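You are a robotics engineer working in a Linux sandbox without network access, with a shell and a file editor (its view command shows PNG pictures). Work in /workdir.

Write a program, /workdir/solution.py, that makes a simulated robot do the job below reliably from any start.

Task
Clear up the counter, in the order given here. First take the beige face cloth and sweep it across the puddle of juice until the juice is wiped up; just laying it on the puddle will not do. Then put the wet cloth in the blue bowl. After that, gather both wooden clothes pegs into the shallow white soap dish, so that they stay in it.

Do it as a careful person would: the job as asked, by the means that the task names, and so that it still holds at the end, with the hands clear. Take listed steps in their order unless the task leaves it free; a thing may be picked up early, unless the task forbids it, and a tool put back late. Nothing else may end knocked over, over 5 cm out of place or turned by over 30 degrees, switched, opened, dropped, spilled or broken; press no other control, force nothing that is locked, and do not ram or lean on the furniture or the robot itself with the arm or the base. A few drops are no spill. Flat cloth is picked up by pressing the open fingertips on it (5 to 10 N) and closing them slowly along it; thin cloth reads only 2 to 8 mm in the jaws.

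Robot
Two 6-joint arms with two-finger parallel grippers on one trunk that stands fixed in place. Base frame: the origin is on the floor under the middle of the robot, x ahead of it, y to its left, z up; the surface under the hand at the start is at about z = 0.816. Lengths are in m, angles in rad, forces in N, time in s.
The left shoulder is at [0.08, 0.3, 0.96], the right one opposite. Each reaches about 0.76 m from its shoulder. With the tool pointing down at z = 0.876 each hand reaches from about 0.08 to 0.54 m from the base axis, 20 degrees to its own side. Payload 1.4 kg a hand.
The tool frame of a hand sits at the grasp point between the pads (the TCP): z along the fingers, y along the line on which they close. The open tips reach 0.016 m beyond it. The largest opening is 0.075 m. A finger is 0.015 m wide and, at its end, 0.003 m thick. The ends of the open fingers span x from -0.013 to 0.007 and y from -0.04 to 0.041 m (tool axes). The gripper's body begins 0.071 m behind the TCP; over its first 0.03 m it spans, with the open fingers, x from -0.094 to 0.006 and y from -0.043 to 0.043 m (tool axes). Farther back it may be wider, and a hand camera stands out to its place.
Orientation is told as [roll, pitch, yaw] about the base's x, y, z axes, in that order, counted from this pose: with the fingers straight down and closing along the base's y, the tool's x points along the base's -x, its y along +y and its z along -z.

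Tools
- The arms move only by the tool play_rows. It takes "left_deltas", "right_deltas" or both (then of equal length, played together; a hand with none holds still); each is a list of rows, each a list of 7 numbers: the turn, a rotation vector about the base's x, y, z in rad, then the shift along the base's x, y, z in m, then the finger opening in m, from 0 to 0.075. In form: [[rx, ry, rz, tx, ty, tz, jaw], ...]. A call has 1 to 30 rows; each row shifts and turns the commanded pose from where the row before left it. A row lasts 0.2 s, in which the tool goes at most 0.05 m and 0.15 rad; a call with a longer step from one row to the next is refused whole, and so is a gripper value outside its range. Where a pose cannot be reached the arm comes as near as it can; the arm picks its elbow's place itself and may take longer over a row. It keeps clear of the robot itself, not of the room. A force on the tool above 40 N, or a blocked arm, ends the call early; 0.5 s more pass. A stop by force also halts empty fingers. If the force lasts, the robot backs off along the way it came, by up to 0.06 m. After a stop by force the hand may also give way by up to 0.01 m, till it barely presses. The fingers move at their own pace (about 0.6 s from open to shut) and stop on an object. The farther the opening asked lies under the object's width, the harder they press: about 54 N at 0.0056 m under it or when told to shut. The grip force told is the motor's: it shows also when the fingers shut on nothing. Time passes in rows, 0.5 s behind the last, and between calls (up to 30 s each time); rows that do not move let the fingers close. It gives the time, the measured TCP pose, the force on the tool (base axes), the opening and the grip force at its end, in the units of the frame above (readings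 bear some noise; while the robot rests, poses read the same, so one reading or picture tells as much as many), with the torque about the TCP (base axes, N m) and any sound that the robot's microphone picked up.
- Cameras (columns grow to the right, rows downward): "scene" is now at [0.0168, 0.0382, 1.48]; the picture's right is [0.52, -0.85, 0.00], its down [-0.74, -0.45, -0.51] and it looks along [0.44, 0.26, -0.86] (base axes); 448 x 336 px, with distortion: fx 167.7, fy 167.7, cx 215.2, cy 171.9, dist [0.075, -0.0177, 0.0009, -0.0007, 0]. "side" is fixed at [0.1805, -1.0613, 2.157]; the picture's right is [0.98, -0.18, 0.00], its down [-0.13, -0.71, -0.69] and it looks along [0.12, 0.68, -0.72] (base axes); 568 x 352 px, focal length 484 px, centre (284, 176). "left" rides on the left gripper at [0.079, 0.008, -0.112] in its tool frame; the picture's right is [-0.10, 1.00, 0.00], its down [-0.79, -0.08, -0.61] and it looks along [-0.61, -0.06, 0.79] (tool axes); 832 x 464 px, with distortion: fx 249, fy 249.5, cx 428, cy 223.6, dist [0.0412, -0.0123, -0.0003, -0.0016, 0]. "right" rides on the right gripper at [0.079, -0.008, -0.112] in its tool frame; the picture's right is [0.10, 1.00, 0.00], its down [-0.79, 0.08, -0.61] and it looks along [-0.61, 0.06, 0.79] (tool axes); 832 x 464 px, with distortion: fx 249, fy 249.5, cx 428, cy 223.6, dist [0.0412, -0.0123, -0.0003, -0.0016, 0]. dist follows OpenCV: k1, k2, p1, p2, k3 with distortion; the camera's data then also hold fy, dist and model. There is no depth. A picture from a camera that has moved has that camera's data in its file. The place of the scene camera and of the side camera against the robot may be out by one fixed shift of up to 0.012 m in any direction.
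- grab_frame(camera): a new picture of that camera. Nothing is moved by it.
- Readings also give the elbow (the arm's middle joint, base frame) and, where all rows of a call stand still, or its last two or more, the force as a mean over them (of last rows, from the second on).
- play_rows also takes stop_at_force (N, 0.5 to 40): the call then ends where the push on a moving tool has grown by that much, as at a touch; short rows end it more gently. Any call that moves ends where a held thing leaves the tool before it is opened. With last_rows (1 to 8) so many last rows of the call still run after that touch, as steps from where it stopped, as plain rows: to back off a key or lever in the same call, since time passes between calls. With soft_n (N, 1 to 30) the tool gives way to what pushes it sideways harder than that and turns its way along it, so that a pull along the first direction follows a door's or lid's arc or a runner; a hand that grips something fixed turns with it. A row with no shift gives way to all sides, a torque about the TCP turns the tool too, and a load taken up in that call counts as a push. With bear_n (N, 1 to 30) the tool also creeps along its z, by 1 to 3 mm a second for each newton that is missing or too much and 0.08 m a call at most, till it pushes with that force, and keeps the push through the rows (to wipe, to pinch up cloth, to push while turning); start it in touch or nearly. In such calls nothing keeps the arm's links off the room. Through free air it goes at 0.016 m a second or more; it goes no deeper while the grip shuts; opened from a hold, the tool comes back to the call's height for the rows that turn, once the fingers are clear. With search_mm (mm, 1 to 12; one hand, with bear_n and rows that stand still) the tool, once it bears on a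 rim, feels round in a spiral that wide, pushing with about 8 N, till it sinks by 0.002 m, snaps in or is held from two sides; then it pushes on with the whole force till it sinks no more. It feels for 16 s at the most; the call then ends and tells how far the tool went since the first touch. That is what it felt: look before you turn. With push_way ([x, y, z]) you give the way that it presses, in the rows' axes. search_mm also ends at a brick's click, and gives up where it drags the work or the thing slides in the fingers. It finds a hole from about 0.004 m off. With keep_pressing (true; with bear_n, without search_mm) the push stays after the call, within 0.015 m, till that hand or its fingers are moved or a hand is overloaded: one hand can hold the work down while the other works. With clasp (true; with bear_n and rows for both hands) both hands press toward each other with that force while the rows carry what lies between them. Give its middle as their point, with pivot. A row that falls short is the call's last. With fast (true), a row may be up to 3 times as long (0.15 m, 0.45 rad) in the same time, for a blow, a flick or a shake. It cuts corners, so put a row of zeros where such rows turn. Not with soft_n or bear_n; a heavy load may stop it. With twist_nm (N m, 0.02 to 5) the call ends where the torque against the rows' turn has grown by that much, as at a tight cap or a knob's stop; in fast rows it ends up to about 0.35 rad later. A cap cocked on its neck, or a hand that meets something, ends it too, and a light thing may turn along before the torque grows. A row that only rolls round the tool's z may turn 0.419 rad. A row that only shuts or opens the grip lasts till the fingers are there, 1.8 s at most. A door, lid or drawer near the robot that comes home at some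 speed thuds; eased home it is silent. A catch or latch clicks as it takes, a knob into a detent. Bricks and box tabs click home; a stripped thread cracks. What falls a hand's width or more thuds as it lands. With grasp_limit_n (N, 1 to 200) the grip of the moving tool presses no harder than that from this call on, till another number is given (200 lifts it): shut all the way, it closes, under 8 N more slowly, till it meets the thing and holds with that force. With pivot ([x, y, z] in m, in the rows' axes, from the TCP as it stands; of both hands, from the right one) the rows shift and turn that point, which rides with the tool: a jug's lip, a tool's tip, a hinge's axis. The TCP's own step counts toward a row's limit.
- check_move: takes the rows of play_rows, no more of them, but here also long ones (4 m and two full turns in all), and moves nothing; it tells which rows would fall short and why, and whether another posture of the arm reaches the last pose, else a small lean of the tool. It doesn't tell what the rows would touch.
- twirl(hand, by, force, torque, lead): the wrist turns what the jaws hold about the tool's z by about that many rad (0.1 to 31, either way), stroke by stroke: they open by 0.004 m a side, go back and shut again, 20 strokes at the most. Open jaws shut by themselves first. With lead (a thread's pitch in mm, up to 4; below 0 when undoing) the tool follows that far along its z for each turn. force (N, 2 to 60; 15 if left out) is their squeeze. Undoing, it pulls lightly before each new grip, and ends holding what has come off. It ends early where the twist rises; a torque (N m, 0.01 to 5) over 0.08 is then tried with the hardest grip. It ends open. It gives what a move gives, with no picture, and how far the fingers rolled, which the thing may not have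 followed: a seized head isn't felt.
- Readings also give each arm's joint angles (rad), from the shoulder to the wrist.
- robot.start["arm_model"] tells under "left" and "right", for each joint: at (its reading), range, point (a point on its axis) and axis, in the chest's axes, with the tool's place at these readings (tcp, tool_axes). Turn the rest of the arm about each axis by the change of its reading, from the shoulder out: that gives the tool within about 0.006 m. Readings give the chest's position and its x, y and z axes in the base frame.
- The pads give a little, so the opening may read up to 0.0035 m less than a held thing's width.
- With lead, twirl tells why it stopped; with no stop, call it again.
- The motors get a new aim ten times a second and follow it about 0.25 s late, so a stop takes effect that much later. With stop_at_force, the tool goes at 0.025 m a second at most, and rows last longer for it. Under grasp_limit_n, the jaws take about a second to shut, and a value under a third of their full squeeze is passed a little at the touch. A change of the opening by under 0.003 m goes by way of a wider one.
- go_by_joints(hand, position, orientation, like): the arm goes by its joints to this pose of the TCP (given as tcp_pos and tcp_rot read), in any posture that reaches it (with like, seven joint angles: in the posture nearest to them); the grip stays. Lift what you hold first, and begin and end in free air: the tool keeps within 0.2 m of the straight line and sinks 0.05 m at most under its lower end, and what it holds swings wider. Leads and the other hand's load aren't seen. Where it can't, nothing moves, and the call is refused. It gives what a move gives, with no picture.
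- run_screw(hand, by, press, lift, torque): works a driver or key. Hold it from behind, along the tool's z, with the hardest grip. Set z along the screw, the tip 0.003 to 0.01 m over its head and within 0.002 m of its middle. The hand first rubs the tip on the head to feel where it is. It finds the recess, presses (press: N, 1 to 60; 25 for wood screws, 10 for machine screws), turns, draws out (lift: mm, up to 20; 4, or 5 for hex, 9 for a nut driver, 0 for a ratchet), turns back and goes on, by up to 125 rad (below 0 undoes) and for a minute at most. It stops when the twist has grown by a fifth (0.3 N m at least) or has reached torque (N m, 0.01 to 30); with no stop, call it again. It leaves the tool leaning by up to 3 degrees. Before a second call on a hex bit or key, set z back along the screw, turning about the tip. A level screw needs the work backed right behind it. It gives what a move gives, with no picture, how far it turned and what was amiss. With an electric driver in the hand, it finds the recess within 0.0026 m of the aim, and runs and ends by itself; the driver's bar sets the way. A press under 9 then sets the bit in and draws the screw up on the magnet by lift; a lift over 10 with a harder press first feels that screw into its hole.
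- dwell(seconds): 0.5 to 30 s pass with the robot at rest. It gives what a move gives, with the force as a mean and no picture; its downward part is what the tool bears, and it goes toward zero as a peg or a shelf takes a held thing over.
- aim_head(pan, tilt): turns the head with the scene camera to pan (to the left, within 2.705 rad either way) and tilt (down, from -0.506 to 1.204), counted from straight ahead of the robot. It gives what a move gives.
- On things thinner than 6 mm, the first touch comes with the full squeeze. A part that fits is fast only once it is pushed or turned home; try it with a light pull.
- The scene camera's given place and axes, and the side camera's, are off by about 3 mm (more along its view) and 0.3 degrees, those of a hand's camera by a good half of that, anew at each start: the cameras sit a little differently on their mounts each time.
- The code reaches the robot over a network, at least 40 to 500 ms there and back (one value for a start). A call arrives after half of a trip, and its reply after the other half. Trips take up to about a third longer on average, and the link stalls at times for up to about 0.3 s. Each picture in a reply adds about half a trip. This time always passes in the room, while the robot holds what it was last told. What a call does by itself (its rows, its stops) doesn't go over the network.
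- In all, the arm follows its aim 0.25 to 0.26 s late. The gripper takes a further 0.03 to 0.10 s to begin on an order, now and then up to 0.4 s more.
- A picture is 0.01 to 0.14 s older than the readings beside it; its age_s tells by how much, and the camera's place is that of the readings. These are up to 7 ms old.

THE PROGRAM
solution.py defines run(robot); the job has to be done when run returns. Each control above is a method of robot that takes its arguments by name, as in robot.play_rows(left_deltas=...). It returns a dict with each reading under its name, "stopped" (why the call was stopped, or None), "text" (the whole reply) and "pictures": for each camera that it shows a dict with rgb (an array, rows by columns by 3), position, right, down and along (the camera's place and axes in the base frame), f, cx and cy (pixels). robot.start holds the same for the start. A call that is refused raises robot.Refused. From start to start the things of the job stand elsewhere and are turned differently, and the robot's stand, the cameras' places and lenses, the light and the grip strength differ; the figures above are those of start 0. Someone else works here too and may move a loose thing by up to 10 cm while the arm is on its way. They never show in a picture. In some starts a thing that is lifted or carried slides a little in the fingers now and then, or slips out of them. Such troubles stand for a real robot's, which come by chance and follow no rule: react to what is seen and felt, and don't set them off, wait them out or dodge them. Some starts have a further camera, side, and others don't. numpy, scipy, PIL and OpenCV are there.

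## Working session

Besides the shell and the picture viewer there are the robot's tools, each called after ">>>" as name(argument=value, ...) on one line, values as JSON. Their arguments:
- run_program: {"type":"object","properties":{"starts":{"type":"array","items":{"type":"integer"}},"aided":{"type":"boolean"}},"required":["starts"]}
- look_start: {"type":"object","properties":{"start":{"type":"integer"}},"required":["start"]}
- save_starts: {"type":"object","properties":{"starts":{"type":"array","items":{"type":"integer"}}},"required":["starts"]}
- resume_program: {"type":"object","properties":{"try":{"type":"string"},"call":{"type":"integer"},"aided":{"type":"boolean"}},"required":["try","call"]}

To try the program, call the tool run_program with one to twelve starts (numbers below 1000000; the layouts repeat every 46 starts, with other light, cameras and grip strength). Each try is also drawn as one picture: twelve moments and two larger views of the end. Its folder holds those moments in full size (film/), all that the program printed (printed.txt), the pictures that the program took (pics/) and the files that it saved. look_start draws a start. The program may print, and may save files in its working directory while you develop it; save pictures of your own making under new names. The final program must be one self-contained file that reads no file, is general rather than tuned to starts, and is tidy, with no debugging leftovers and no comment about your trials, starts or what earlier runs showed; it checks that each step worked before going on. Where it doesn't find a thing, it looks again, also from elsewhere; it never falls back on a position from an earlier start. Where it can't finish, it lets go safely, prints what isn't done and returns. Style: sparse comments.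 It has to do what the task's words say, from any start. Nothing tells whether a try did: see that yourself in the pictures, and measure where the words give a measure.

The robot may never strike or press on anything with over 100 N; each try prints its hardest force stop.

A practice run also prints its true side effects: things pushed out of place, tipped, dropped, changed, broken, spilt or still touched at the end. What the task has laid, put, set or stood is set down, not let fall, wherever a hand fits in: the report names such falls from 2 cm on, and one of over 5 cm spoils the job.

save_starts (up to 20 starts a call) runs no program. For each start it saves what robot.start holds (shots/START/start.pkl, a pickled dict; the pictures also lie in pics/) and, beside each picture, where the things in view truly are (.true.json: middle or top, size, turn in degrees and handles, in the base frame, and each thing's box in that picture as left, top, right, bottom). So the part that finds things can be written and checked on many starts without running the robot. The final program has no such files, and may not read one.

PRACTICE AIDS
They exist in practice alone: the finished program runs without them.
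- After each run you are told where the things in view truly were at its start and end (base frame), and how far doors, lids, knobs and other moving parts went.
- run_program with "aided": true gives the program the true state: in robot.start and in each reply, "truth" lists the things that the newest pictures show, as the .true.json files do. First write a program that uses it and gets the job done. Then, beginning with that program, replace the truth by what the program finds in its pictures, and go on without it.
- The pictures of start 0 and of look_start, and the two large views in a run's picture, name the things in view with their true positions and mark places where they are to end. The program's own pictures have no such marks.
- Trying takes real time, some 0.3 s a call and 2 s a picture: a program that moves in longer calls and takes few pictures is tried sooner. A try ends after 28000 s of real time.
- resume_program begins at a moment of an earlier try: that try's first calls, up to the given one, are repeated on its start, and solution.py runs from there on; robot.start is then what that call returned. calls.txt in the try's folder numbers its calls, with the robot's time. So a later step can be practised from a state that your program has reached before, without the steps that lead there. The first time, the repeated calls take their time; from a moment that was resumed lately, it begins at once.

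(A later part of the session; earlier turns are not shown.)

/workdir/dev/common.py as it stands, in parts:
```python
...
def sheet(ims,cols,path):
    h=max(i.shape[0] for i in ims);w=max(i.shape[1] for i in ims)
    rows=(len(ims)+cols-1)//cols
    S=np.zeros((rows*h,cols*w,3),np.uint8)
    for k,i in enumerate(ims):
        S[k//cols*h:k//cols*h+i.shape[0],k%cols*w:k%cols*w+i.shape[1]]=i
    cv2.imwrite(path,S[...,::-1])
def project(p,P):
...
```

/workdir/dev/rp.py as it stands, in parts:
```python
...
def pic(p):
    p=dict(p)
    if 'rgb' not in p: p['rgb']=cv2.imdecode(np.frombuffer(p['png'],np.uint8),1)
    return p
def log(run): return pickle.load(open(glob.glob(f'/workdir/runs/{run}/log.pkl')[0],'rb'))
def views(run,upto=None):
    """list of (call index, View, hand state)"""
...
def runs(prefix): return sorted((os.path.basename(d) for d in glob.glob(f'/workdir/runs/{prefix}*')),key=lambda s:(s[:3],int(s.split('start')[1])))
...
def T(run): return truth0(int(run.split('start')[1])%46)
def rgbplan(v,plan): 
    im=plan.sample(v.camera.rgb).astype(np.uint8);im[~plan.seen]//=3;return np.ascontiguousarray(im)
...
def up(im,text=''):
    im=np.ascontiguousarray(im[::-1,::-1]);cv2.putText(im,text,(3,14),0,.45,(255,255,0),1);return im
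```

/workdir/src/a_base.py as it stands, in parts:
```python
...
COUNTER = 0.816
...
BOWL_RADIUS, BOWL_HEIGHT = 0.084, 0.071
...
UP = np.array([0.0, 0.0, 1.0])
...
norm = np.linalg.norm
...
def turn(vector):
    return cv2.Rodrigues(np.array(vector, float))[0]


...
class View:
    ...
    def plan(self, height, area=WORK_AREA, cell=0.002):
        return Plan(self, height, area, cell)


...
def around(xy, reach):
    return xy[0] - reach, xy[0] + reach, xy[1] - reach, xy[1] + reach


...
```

```bash
cd /workdir; cat > dev/nt.sh <<'E'
# usage: nt.sh run [from to]
grep -v "grab_frame" /workdir/runs/$1/notes.txt | sed -e 's#/path/play##; s#/play##; s#run/##g; s#<lambda>##' | awk -v a=${2:-0} -v b=${3:-9999} '{if ($1+0>0) n=$1+0; if(n>=a&&n<=b) print}' | cut -c1-230
E
sh dev/nt.sh 013_start49; echo; sh dev/nt.sh 013_start58
```

```text
ZIG 0.02
1 1.6 run [0.3965, 0.3013, 0.8858] [-0.  0.  0.] F [-1.2, -0.1, 0.8] jaw 0.075 0.1 
2 4.6 look_from/travel [0.3227, 0.2189, 1.0364] [  1. -10.  -2.] F [0.3, 0.6, -0.2] jaw 0.0001 40.2 
4 10.1 look_from/travel [0.3891, 0.2029, 1.079] [  2. -18.  -2.] F [-4.5, 1.5, -3.5] jaw 0.0001 40.9 
6 16.2 look_from/travel [0.4898, 0.3009, 1.0322] [  1. -28.  -2.] F [-0.2, -0.8, 1.2] jaw 0.0001 40.6 
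8 22.9 pinch_cloth/travel [0.6358, 0.2785, 0.9158] [  2. -34.  -4.] F [5.2, 0.9, 2.0] jaw 0.0602 0.0 
inside 0.0308
10 25.8 pinch_cloth/move [0.6629, 0.2775, 0.854] [  2. -34.  -4.] F [-12.7, 0.9, -0.8] jaw 0.0602 0.0 
11 27.7 pinch_cloth/shift [0.6685, 0.2776, 0.8333] [  2. -35.  -4.] F [1.3, -0.1, 2.0] jaw 0.0602 0.1 
12 31.8 pinch_cloth/set_jaw [0.6707, 0.2775, 0.833] [  2. -35.  -4.] F [-3.0, 0.5, 0.2] jaw 0.0038 57.7 
13 33.5 pinch_cloth/shift [0.6658, 0.2779, 0.8491] [  2. -33.  -4.] F [-9.1, -0.2, -0.8] jaw 0.0038 58.0 
14 37.8 pinch_cloth/move [0.6367, 0.2796, 1.0556] [  3. -48.  -5.] F [9.2, -0.3, 3.6] jaw 0.0038 58.1 
15 39.9 sweep/carry_cloth [0.6037, 0.1946, 1.0578] [ -1. -45.  -1.] F [8.3, -1.3, 1.9] jaw 0.0038 57.9 
16 44.3 sweep/carry_cloth [0.5961, 0.1936, 0.8433] [  2. -26.  -2.] F [8.2, -2.4, 1.9] jaw 0.0038 57.4 
17 51.7 sweep/carry_cloth [0.5102, 0.203, 0.8414] [  1. -28.  -2.] F [5.5, -1.1, 0.7] jaw 0.0038 58.0 
18 54.4 sweep/carry_cloth [0.4768, 0.1871, 0.8408] [  2. -28.  -2.] F [5.4, -3.3, 0.0] jaw 0.0038 58.3 
21 60.6 sweep/carry_cloth [0.5254, 0.1888, 1.0663] [  1. -32.  -2.] F [11.2, -3.3, 7.0] jaw 0.0038 58.4 
22 63.5 juice_left/carry_cloth [0.4855, 0.3527, 1.0791] [  2. -25.  -2.] F [11.0, 0.6, 6.9] jaw 0.0038 57.9 
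juice 0 1.0
24 72.1 stow_cloth/carry_cloth [0.534, -0.0527, 1.1135] [  4. -59. -41.] F [-7.3, 6.0, -5.1] jaw 0.0036 58.7 
28 76.6 stow_cloth/carry_cloth [0.5342, -0.055, 1.0332] [  3. -49. -40.] F [7.8, -5.8, 4.4] jaw 0.0036 58.0 
32 80.9 stow_cloth/carry_cloth [0.5346, -0.0567, 0.9593] [  3. -40. -39.] F [3.6, -3.3, 2.1] jaw 0.0036 58.2 
35 84.8 stow_cloth/carry_cloth [0.5351, -0.0572, 0.8875] [  2. -34. -39.] F [-0.6, 1.6, -0.2] jaw 0.0036 58.1 
36 86.3 stow_cloth/set_jaw [0.5344, -0.0583, 0.8859] [  2. -34. -39.] F [-6.6, 4.2, 0.3] jaw 0.0295 0.1 
37 88.8 stow_cloth/move [0.5321, -0.0588, 0.9756] [  2. -43. -39.] F [11.0, -7.5, 2.7] jaw 0.0295 0.1 
38 93.4 look_from/travel [0.3218, 0.2187, 1.0387] [  2. -10.  -2.] F [3.1, -2.3, 1.0] jaw 0.0 44.5 
40 98.7 look_from/travel [0.3876, 0.2013, 1.0793] [  2. -18.  -2.] F [-6.3, 3.3, -6.3] jaw 0.0 44.6 
42 107.3 pick_peg/travel [0.4064, 0.1938, 0.8809] [ 1. 10. 64.] F [1.3, -0.8, 2.0] jaw 0.04 0.0 
44 109.5 pick_peg/move [0.4085, 0.1913, 0.8531] [ 2. 10. 64.] F [-0.6, 0.6, 0.9] jaw 0.04 0.0 
45 110.6 pick_peg/settle/shift [0.4081, 0.1908, 0.85] [ 2. 10. 64.] F [0.3, 1.5, 0.5] jaw 0.04 0.1 
46 112.3 pick_peg/shift [0.4081, 0.1906, 0.8313] [ 1. 10. 64.] F [1.6, 0.7, 4.0] jaw 0.04 0.4 
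contact [ 0.0007  0.0004 -0.0028]
48 114.8 pick_peg/set_jaw [0.405, 0.1913, 0.8311] [ 2. 10. 64.] F [1.1, 1.2, 4.9] jaw 0.0112 58.2 
49 117.0 pick_peg/shift [0.4032, 0.1904, 0.8661] [ 3. 10. 64.] F [-0.4, 0.8, -1.6] jaw 0.0112 57.8 
50 123.5 lay_peg/travel [0.4635, 0.3852, 0.8802] [ -2.  12. -48.] F [-5.2, -0.4, -0.7] jaw 0.0112 58.1 
dish None Dish(xy=array([0.476, 0.396]), angle=np.float64(2.0245819323134224), score=0.7972675561904907)
52 126.0 lay_peg/move [0.4662, 0.3856, 0.8678] [ -1.  11. -48.] F [-6.1, 0.2, 0.6] jaw 0.0112 57.4 
53 127.1 lay_peg/settle/shift [0.4665, 0.3897, 0.8624] [ -2.  12. -48.] F [-8.0, -1.3, -0.6] jaw 0.0112 58.2 
54 129.0 lay_peg/shift [0.4699, 0.3903, 0.844] [ -1.  11. -49.] F [-0.7, -0.2, 1.6] jaw 0.0112 58.3 
lay [0.0027 0.0016 0.0101]
55 130.5 lay_peg/set_jaw [0.4696, 0.3904, 0.8426] [ -1.  11. -49.] F [0.8, -1.4, 1.8] jaw 0.0219 0.1 
56 132.6 lay_peg/shift [0.4657, 0.39, 0.8774] [ -3.  12. -49.] F [0.9, -1.0, -1.8] jaw 0.0219 0.1 
58 139.4 pick_peg/travel [0.4241, 0.0066, 0.8835] [  0. -18. -65.] F [2.7, -1.3, 1.7] jaw 0.0403 0.0 
60 141.8 pick_peg/move [0.4253, 0.0042, 0.8554] [  0. -18. -65.] F [1.3, -0.5, 2.4] jaw 0.0403 0.1 
61 142.8 pick_peg/settle/shift [0.4265, 0.0057, 0.8488] [  0. -18. -65.] F [3.2, -2.8, 2.0] jaw 0.0403 0.2 
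62 144.5 pick_peg/shift [0.4259, 0.0055, 0.8322] [  0. -19. -65.] F [1.8, -1.0, 5.9] jaw 0.0403 0.1 
contact [ 0.0005  0.0006 -0.0014]
64 147.1 pick_peg/set_jaw [0.424, 0.0024, 0.8321] [ -0. -19. -65.] F [-0.9, -0.9, 4.3] jaw 0.011 57.7 
65 149.2 pick_peg/shift [0.421, 0.0055, 0.8586] [ -1. -17. -65.] F [1.6, -0.5, -1.7] jaw 0.011 57.8 
66 154.3 look_from/travel [0.3207, 0.2189, 1.0365] [  1. -10.  -2.] F [2.7, -2.7, 1.3] jaw 0.011 58.0 
68 159.6 look_from/travel [0.386, 0.2016, 1.0782] [  1. -18.  -2.] F [-3.5, 3.0, -4.0] jaw 0.011 57.9 

ZIG 0.02
1 1.5 run [0.3961, 0.2995, 0.8871] [ 1.  0. -1.] F [1.2, -0.7, 0.0] jaw 0.0751 0.1 
2 4.1 look_from/travel [0.3207, 0.2203, 1.038] [-2. -9.  4.] F [1.6, 0.6, 0.4] jaw 0.0001 39.2 
4 9.2 look_from/travel [0.3889, 0.2001, 1.0783] [ -3. -17.   4.] F [-7.3, 3.5, -7.1] jaw 0.0001 38.6 
6 14.5 look_from/travel [0.4886, 0.3001, 1.0313] [ -4. -27.   5.] F [0.0, -0.1, 1.2] jaw 0.0001 39.4 
8 20.4 pinch_cloth/travel [0.598, 0.3737, 0.9148] [ -4. -28.  13.] F [-6.4, -1.0, -0.2] jaw 0.0596 0.1 
inside 0.032
10 22.6 pinch_cloth/move [0.621, 0.3768, 0.8531] [ -4. -27.  13.] F [-12.2, -1.9, -1.4] jaw 0.0596 0.2 
11 23.4 pinch_cloth/settle/shift [0.6285, 0.3788, 0.8538] [ -4. -28.  13.] F [-9.4, -1.7, -0.8] jaw 0.0596 0.2 
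12 25.1 pinch_cloth/shift [0.6326, 0.3793, 0.8346] [ -4. -29.  13.] F [0.7, 0.1, 2.1] jaw 0.0596 0.0 
13 28.6 pinch_cloth/set_jaw [0.6352, 0.3799, 0.8342] [ -4. -29.  13.] F [-7.0, -0.4, 1.6] jaw 0.0039 53.8 
14 30.0 pinch_cloth/shift [0.6307, 0.3795, 0.8511] [ -4. -28.  13.] F [-0.1, -0.2, 0.4] jaw 0.0039 54.1 
15 34.1 pinch_cloth/move [0.5936, 0.3751, 1.06] [ -5. -41.  14.] F [-7.3, -1.7, -6.0] jaw 0.0039 53.8 
16 36.0 sweep/carry_cloth [0.559, 0.2934, 1.0675] [ -5. -34.   6.] F [2.5, 0.1, 1.8] jaw 0.0039 54.2 
17 40.1 sweep/carry_cloth [0.5513, 0.2936, 0.8568] [ -4. -27.   5.] F [1.4, 0.1, 3.4] jaw 0.0039 53.8 
18 47.3 sweep/carry_cloth [0.4701, 0.3032, 0.8444] [ -4. -28.   5.] F [5.3, 0.4, 1.5] jaw 0.0039 53.8 
19 49.7 sweep/carry_cloth [0.4349, 0.2884, 0.8438] [ -4. -28.   6.] F [5.2, -2.3, 0.7] jaw 0.0039 53.3 
22 54.6 sweep/carry_cloth [0.4792, 0.2905, 1.0755] [ -4. -25.   5.] F [-10.4, -0.8, -8.7] jaw 0.0039 53.9 
23 57.3 juice_left/carry_cloth [0.4386, 0.4512, 1.0788] [ -2. -25.   5.] F [-0.3, -0.8, -2.1] jaw 0.0039 53.9 
juice 531 1.0
25 61.1 sweep/carry_cloth [0.6015, 0.3803, 1.0636] [ -3. -43.   5.] F [-12.9, -1.9, -7.5] jaw 0.0039 54.5 
26 65.1 sweep/carry_cloth [0.5995, 0.3802, 0.8465] [ -4. -26.   6.] F [11.1, 2.1, 2.8] jaw 0.0039 54.0 
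27 72.2 sweep/carry_cloth [0.5124, 0.3923, 0.8429] [ -4. -29.   5.] F [5.1, 0.3, 0.2] jaw 0.0039 54.2 
28 75.9 sweep/carry_cloth [0.4543, 0.3857, 0.8427] [ -3. -28.   5.] F [5.1, 3.1, 0.3] jaw 0.0039 54.4 
31 80.8 sweep/carry_cloth [0.4986, 0.3785, 1.0769] [ -4. -28.   5.] F [-8.5, -1.0, -5.3] jaw 0.0039 53.9 
32 82.6 juice_left/carry_cloth [0.4408, 0.4507, 1.0791] [ -1. -25.   4.] F [1.1, 0.0, -0.5] jaw 0.0039 54.1 
juice 0 1.0
34 88.1 stow_cloth/carry_cloth [0.4285, 0.244, 1.1108] [ -1. -25. -32.] F [-8.6, 2.2, -8.7] jaw 0.0037 53.8 ['left hand out of reach, approached as far as the arm can: row 17 (row 17: joint 4 at its end (1 is at the shou']
38 91.0 stow_cloth/carry_cloth [0.4307, 0.2422, 1.0321] [  0. -13. -32.] F [3.2, 1.0, 3.7] jaw 0.0037 53.3 
42 93.8 stow_cloth/carry_cloth [0.43, 0.2424, 0.9442] [  0. -11. -32.] F [6.1, -0.9, 1.5] jaw 0.0037 53.7 
45 96.4 stow_cloth/carry_cloth [0.433, 0.2418, 0.8788] [  1. -12. -32.] F [-0.3, 0.7, 2.2] jaw 0.0037 53.6 
46 97.6 stow_cloth/set_jaw [0.4316, 0.2417, 0.8777] [  0. -11. -32.] F [-0.1, 0.3, 1.4] jaw 0.0296 0.0 
47 99.7 stow_cloth/move [0.4292, 0.2405, 0.9724] [ -0. -10. -32.] F [6.9, -1.5, 0.7] jaw 0.0296 0.0 
48 103.0 look_from/travel [0.3261, 0.4233, 1.0279] [ 1. -2.  4.] F [0.0, -0.5, -1.7] jaw 0.0001 41.4 
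50 107.1 look_from/travel [0.3467, 0.4184, 1.043] [ 2. -5.  3.] F [-3.7, -0.8, -3.9] jaw 0.0001 41.3 ['left hand out of reach, approached as far as the arm can: row 3 (row 3: joint 4 at its end (1 is at the should']
52 112.1 look_from/travel [0.4416, 0.5165, 0.9953] [ -0. -16.   4.] F [-3.8, -3.0, -2.3] jaw 0.0001 41.1 
54 118.4 look_from/travel [0.3401, 0.2367, 1.0029] [  1.  -6. -12.] F [3.9, -1.0, 0.5] jaw 0.0001 41.5 
56 124.4 look_from/travel [0.2779, 0.5056, 1.016] [-2.  4. -1.] F [-2.9, -18.7, -1.8] jaw 0.0001 41.5 ['the left forearm leant on something, up to 26 N']
58 128.7 look_from/travel [0.2817, 0.4972, 1.0123] [-1.  4.  6.] F [-1.1, -1.8, 0.3] jaw 0.0001 42.2 ['the left forearm leant on something, up to 26 N', 'stops so far: 1', 'stopped in row 4 (left hand): the arm was blocked; the co
```

View /workdir/runs/013_start58/film.png

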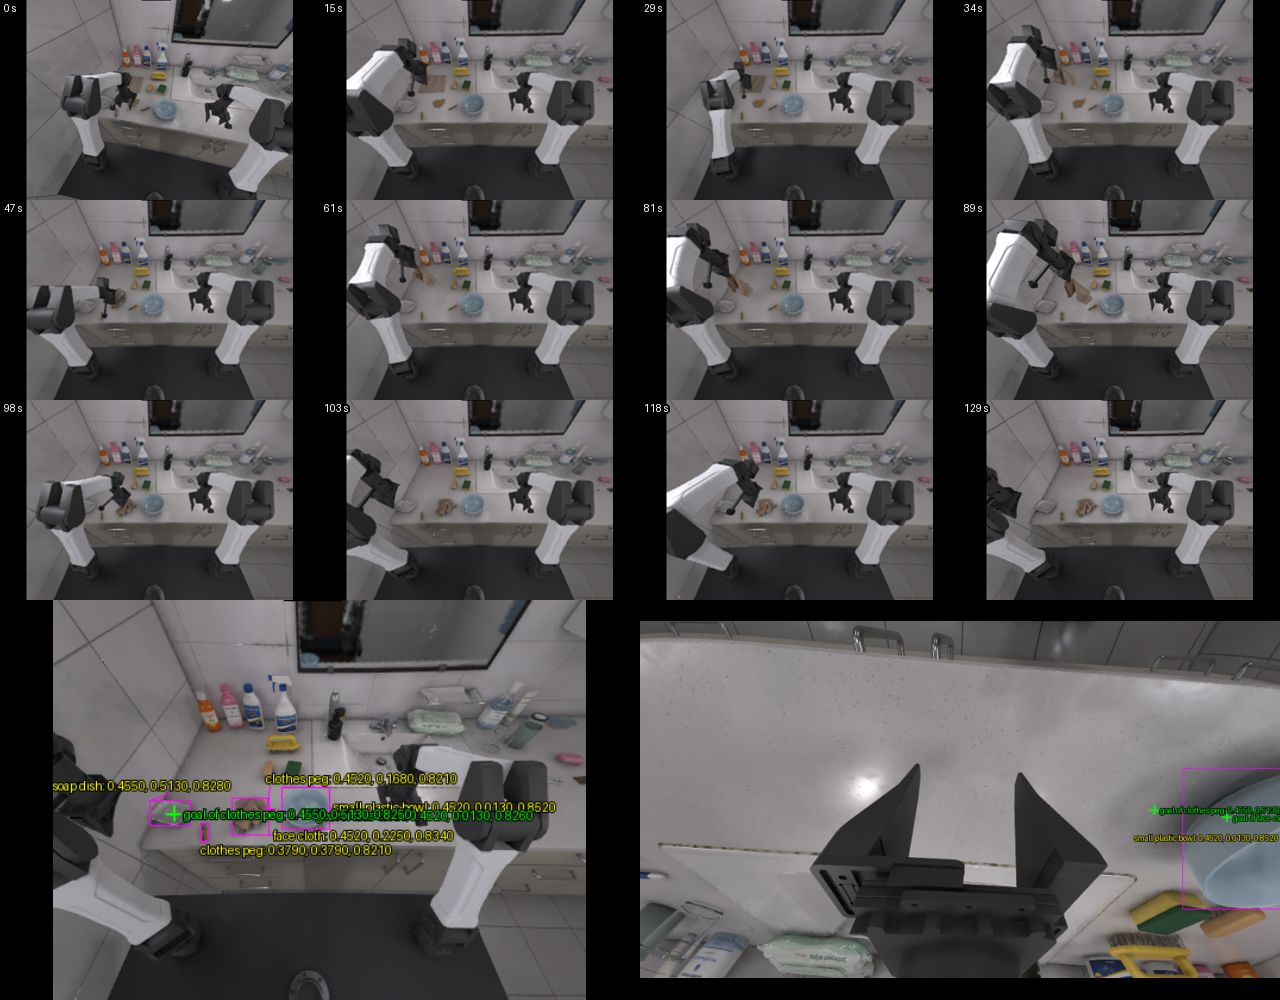

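```bash
cd /workdir && sh dev/nt.sh 013_start50 | grep -v "^[0-9]" ; cd dev; python3 - <<'E'
from rp import *
L=log('013_start58');print(L[34][2]['text'].split('\n')[0:1],[l for l in L[34][2]['text'].split('\n') if 'reach' in l or 'left_joint' in l],L[34][2]['stopped'],len(L[34][1]['left_deltas']),[k for k in L[34][2].keys() if not k.startswith(('left_','right_'))])
ims=[]
for r in ('013_start49','013_start50','013_start58'):
    L=log(r);txt=open(f'/workdir/runs/{r}/notes.txt').read().split('\n')
    idx=[int(l.split()[0]) for l in txt if 'juice_left/look' in l]
    for i in idx[:3]: ims.append(up(pic(L[i][2]['pictures']['left'])['rgb'],f'{r} {i}'))
sheet([cv2.resize(i,None,fx=.75,fy=.75,interpolation=cv2.INTER_AREA) for i in ims],3,'a.png')
E
```

```text
ZIG 0.02
inside 0.034
juice 834 1.0
juice 644 1.0
juice 743 1.0
juice 653 1.0
contact [ 0.0037 -0.0007 -0.0001]
dish Dish(xy=array([0.522, 0.428]), angle=np.float64(0.0), score=0.6312360763549805) Dish(xy=array([0.526, 0.424]), angle=np.float64(3.07177948351002), score=0.7581167221069336)
lay [ 0.0017 -0.0001  0.0102]
contact [ 0.0009 -0.0007  0.0041]
dish Dish(xy=array([0.522, 0.428]), angle=np.float64(0.0), score=0.5404125452041626) Dish(xy=array([0.522, 0.428]), angle=np.float64(0.0), score=0.6312360763549805)
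lay [0.0024 0.001  0.0131]
['time_s: 88.1'] ['left_joint angles: [0.108, 0.333, 0.0, 0.894, 1.518, 1.37, -0.417]', 'left hand out of reach, approached as far as the arm can: row 17 (row 17: joint 4 at its end (1 is at the shoulder); short by 0.006 m and 0.017 rad)'] None 27 ['stopped', 'text', 'time_s', 'left hand out of reach, approached as far as the arm can', "left joints allow a turn about the tool's z of", 'chest position', 'chest axes', 'head pan, tilt', 'truth', 'pictures']
```

View /workdir/dev/a.png

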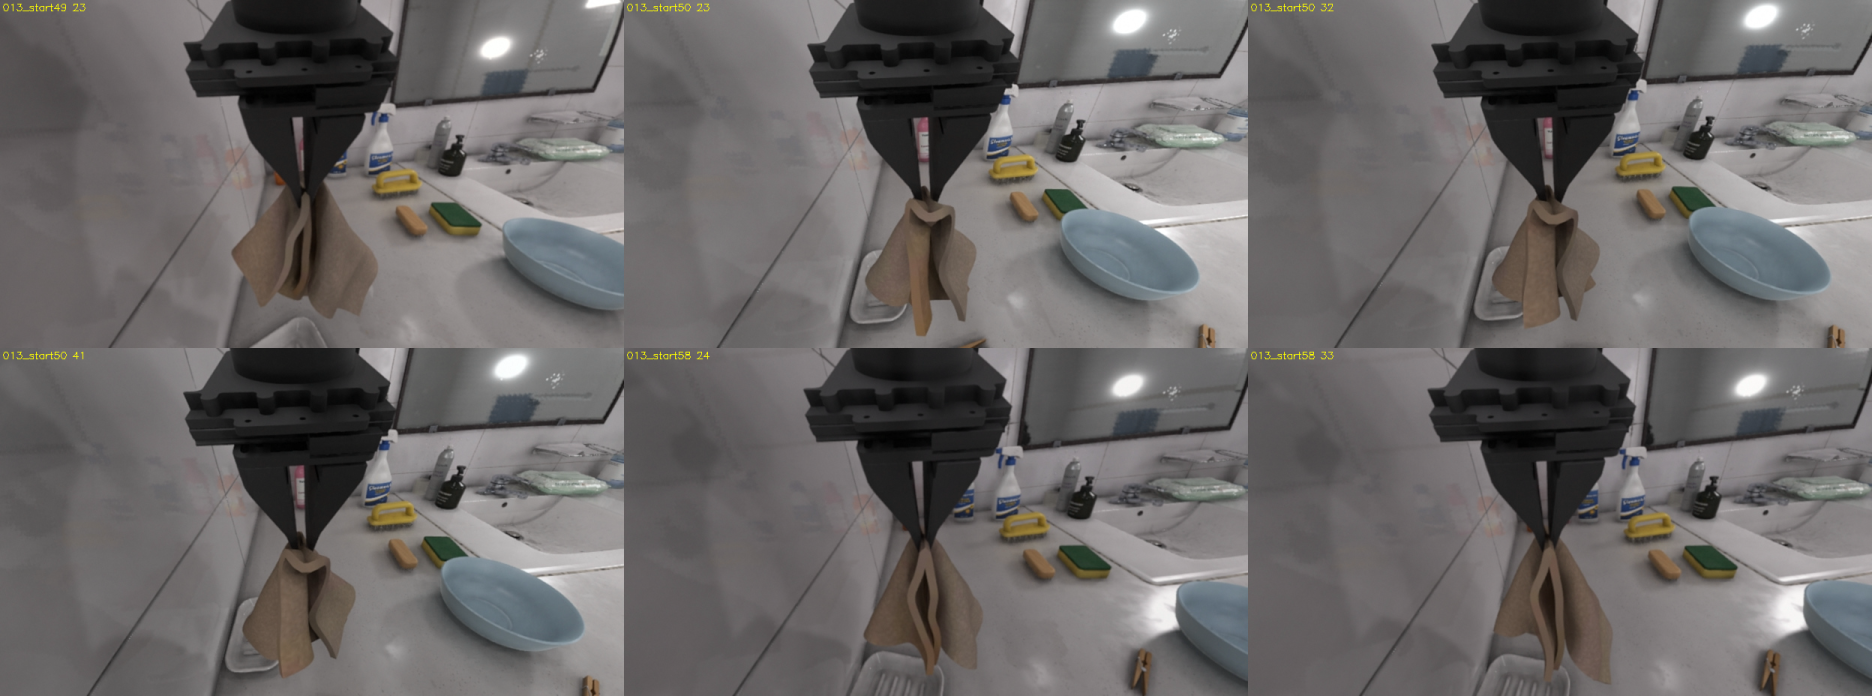

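```bash
cd /workdir/dev; cat > bw.py <<'E'
from rp import *
from common import project
ims=[]
for r in runs(sys.argv[1]):
    L=log(r);txt=open(f'/workdir/runs/{r}/notes.txt').read().split('\n')
    idx=[int(l.split()[0]) for l in txt if 'stow_cloth' in l and 'grab_frame' in l]
    if not idx: continue
    b=np.array(T(r)['small plastic bowl'][0]['centre']);row=[]
    for i in idx:
        rep=L[i][2];cam=list(rep['pictures'])[0];p=pic(rep['pictures'][cam])
        last=[x[2] for x in L[:i] if 'left_tcp_pos' in x[2]][-1];tcp=np.array(last['left_tcp_pos'])
        c=[t for t in rep.get('truth',[]) if t['name']=='face cloth']
        if cam=='side':
            u=project(p,b+[0,0,.08]);w=p['f']*.22/norm(b-p['position'])
            M=np.array([[150/w,0,150-u[0]*150/w],[0,150/w,150-u[1]*150/w]]);row.append(up(cv2.warpAffine(p['rgb'],M,(300,300),flags=cv2.INTER_CUBIC)[::-1,::-1],r[4:]))
            if c:
                yaw=np.arctan2(tcp[1]-.3,tcp[0]-.06);R=turn(-yaw*UP)
                print(r,round(tcp[2]-COUNTER,2),'lean',round(-np.degrees(last['left_tcp_rot'][1])),R@(c[0]['centre']-tcp),((np.array(c[0]['corners'])-tcp)@R.T).round(2).tolist())
        if cam=='left' and len(row)==2: row.append(cv2.resize(up(p['rgb'])[164:,266:566],(300,300)))
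    j=[int(l.split()[0]) for l in txt if 'look_from/look' in l and int(l.split()[0])>idx[-1]]
    vs=[v for v in views(r,j[1]+1) if v.call in j[:2]] if len(j)>1 else []
    for v in vs[1:]:
        pl=v.plan(BOWL_HEIGHT,around(b,.15),.001);row.append(up(rgbplan(v,pl)))
    ims+=(row+[np.zeros((300,300,3),np.uint8)]*5)[:5]
sheet(ims,5,'a.png')
E
python3 bw.py 013
```

```text
013_start49 0.3 lean 59 [ 0.026 -0.018 -0.069] [[0.04, 0.06, -0.05], [-0.01, 0.01, -0.12], [-0.01, -0.08, -0.13], [0.08, -0.08, -0.12]]
013_start49 0.22 lean 49 [ 0.027 -0.016 -0.076] [[0.04, 0.07, -0.06], [-0.01, 0.01, -0.12], [0.01, -0.09, -0.13], [0.08, -0.08, -0.13]]
013_start49 0.14 lean 40 [ 0.033 -0.015 -0.075] [[0.09, -0.03, -0.1], [0.03, 0.06, -0.07], [-0.01, 0.01, -0.03], [0.03, -0.07, -0.11]]
013_start50 0.29 lean 46 [ 0.025  0.008 -0.099] [[0.08, -0.02, -0.12], [-0.0, 0.07, -0.16], [-0.04, 0.03, -0.08], [0.05, -0.05, -0.1]]
013_start50 0.22 lean 34 [ 0.015  0.009 -0.098] [[0.06, -0.02, -0.12], [-0.01, 0.07, -0.14], [-0.05, 0.03, -0.07], [0.03, -0.04, -0.1]]
013_start50 0.14 lean 24 [ 0.012  0.011 -0.081] [[0.06, -0.01, -0.11], [0.0, 0.07, -0.09], [-0.06, 0.03, -0.06], [0.04, -0.04, -0.11]]
013_start58 0.29 lean 25 [ 0.023 -0.01  -0.097] [[0.09, -0.04, -0.17], [0.03, 0.06, -0.1], [-0.04, 0.02, -0.1], [0.01, -0.08, -0.17]]
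013_start58 0.22 lean 13 [ 0.02  -0.009 -0.101] [[0.08, -0.05, -0.17], [0.05, 0.04, -0.15], [-0.05, 0.03, -0.09], [0.02, -0.08, -0.17]]
013_start58 0.13 lean 11 [ 0.025 -0.011 -0.086] [[0.1, -0.03, -0.11], [0.07, 0.06, -0.11], [-0.05, 0.04, -0.09], [-0.02, -0.06, -0.12]]
```

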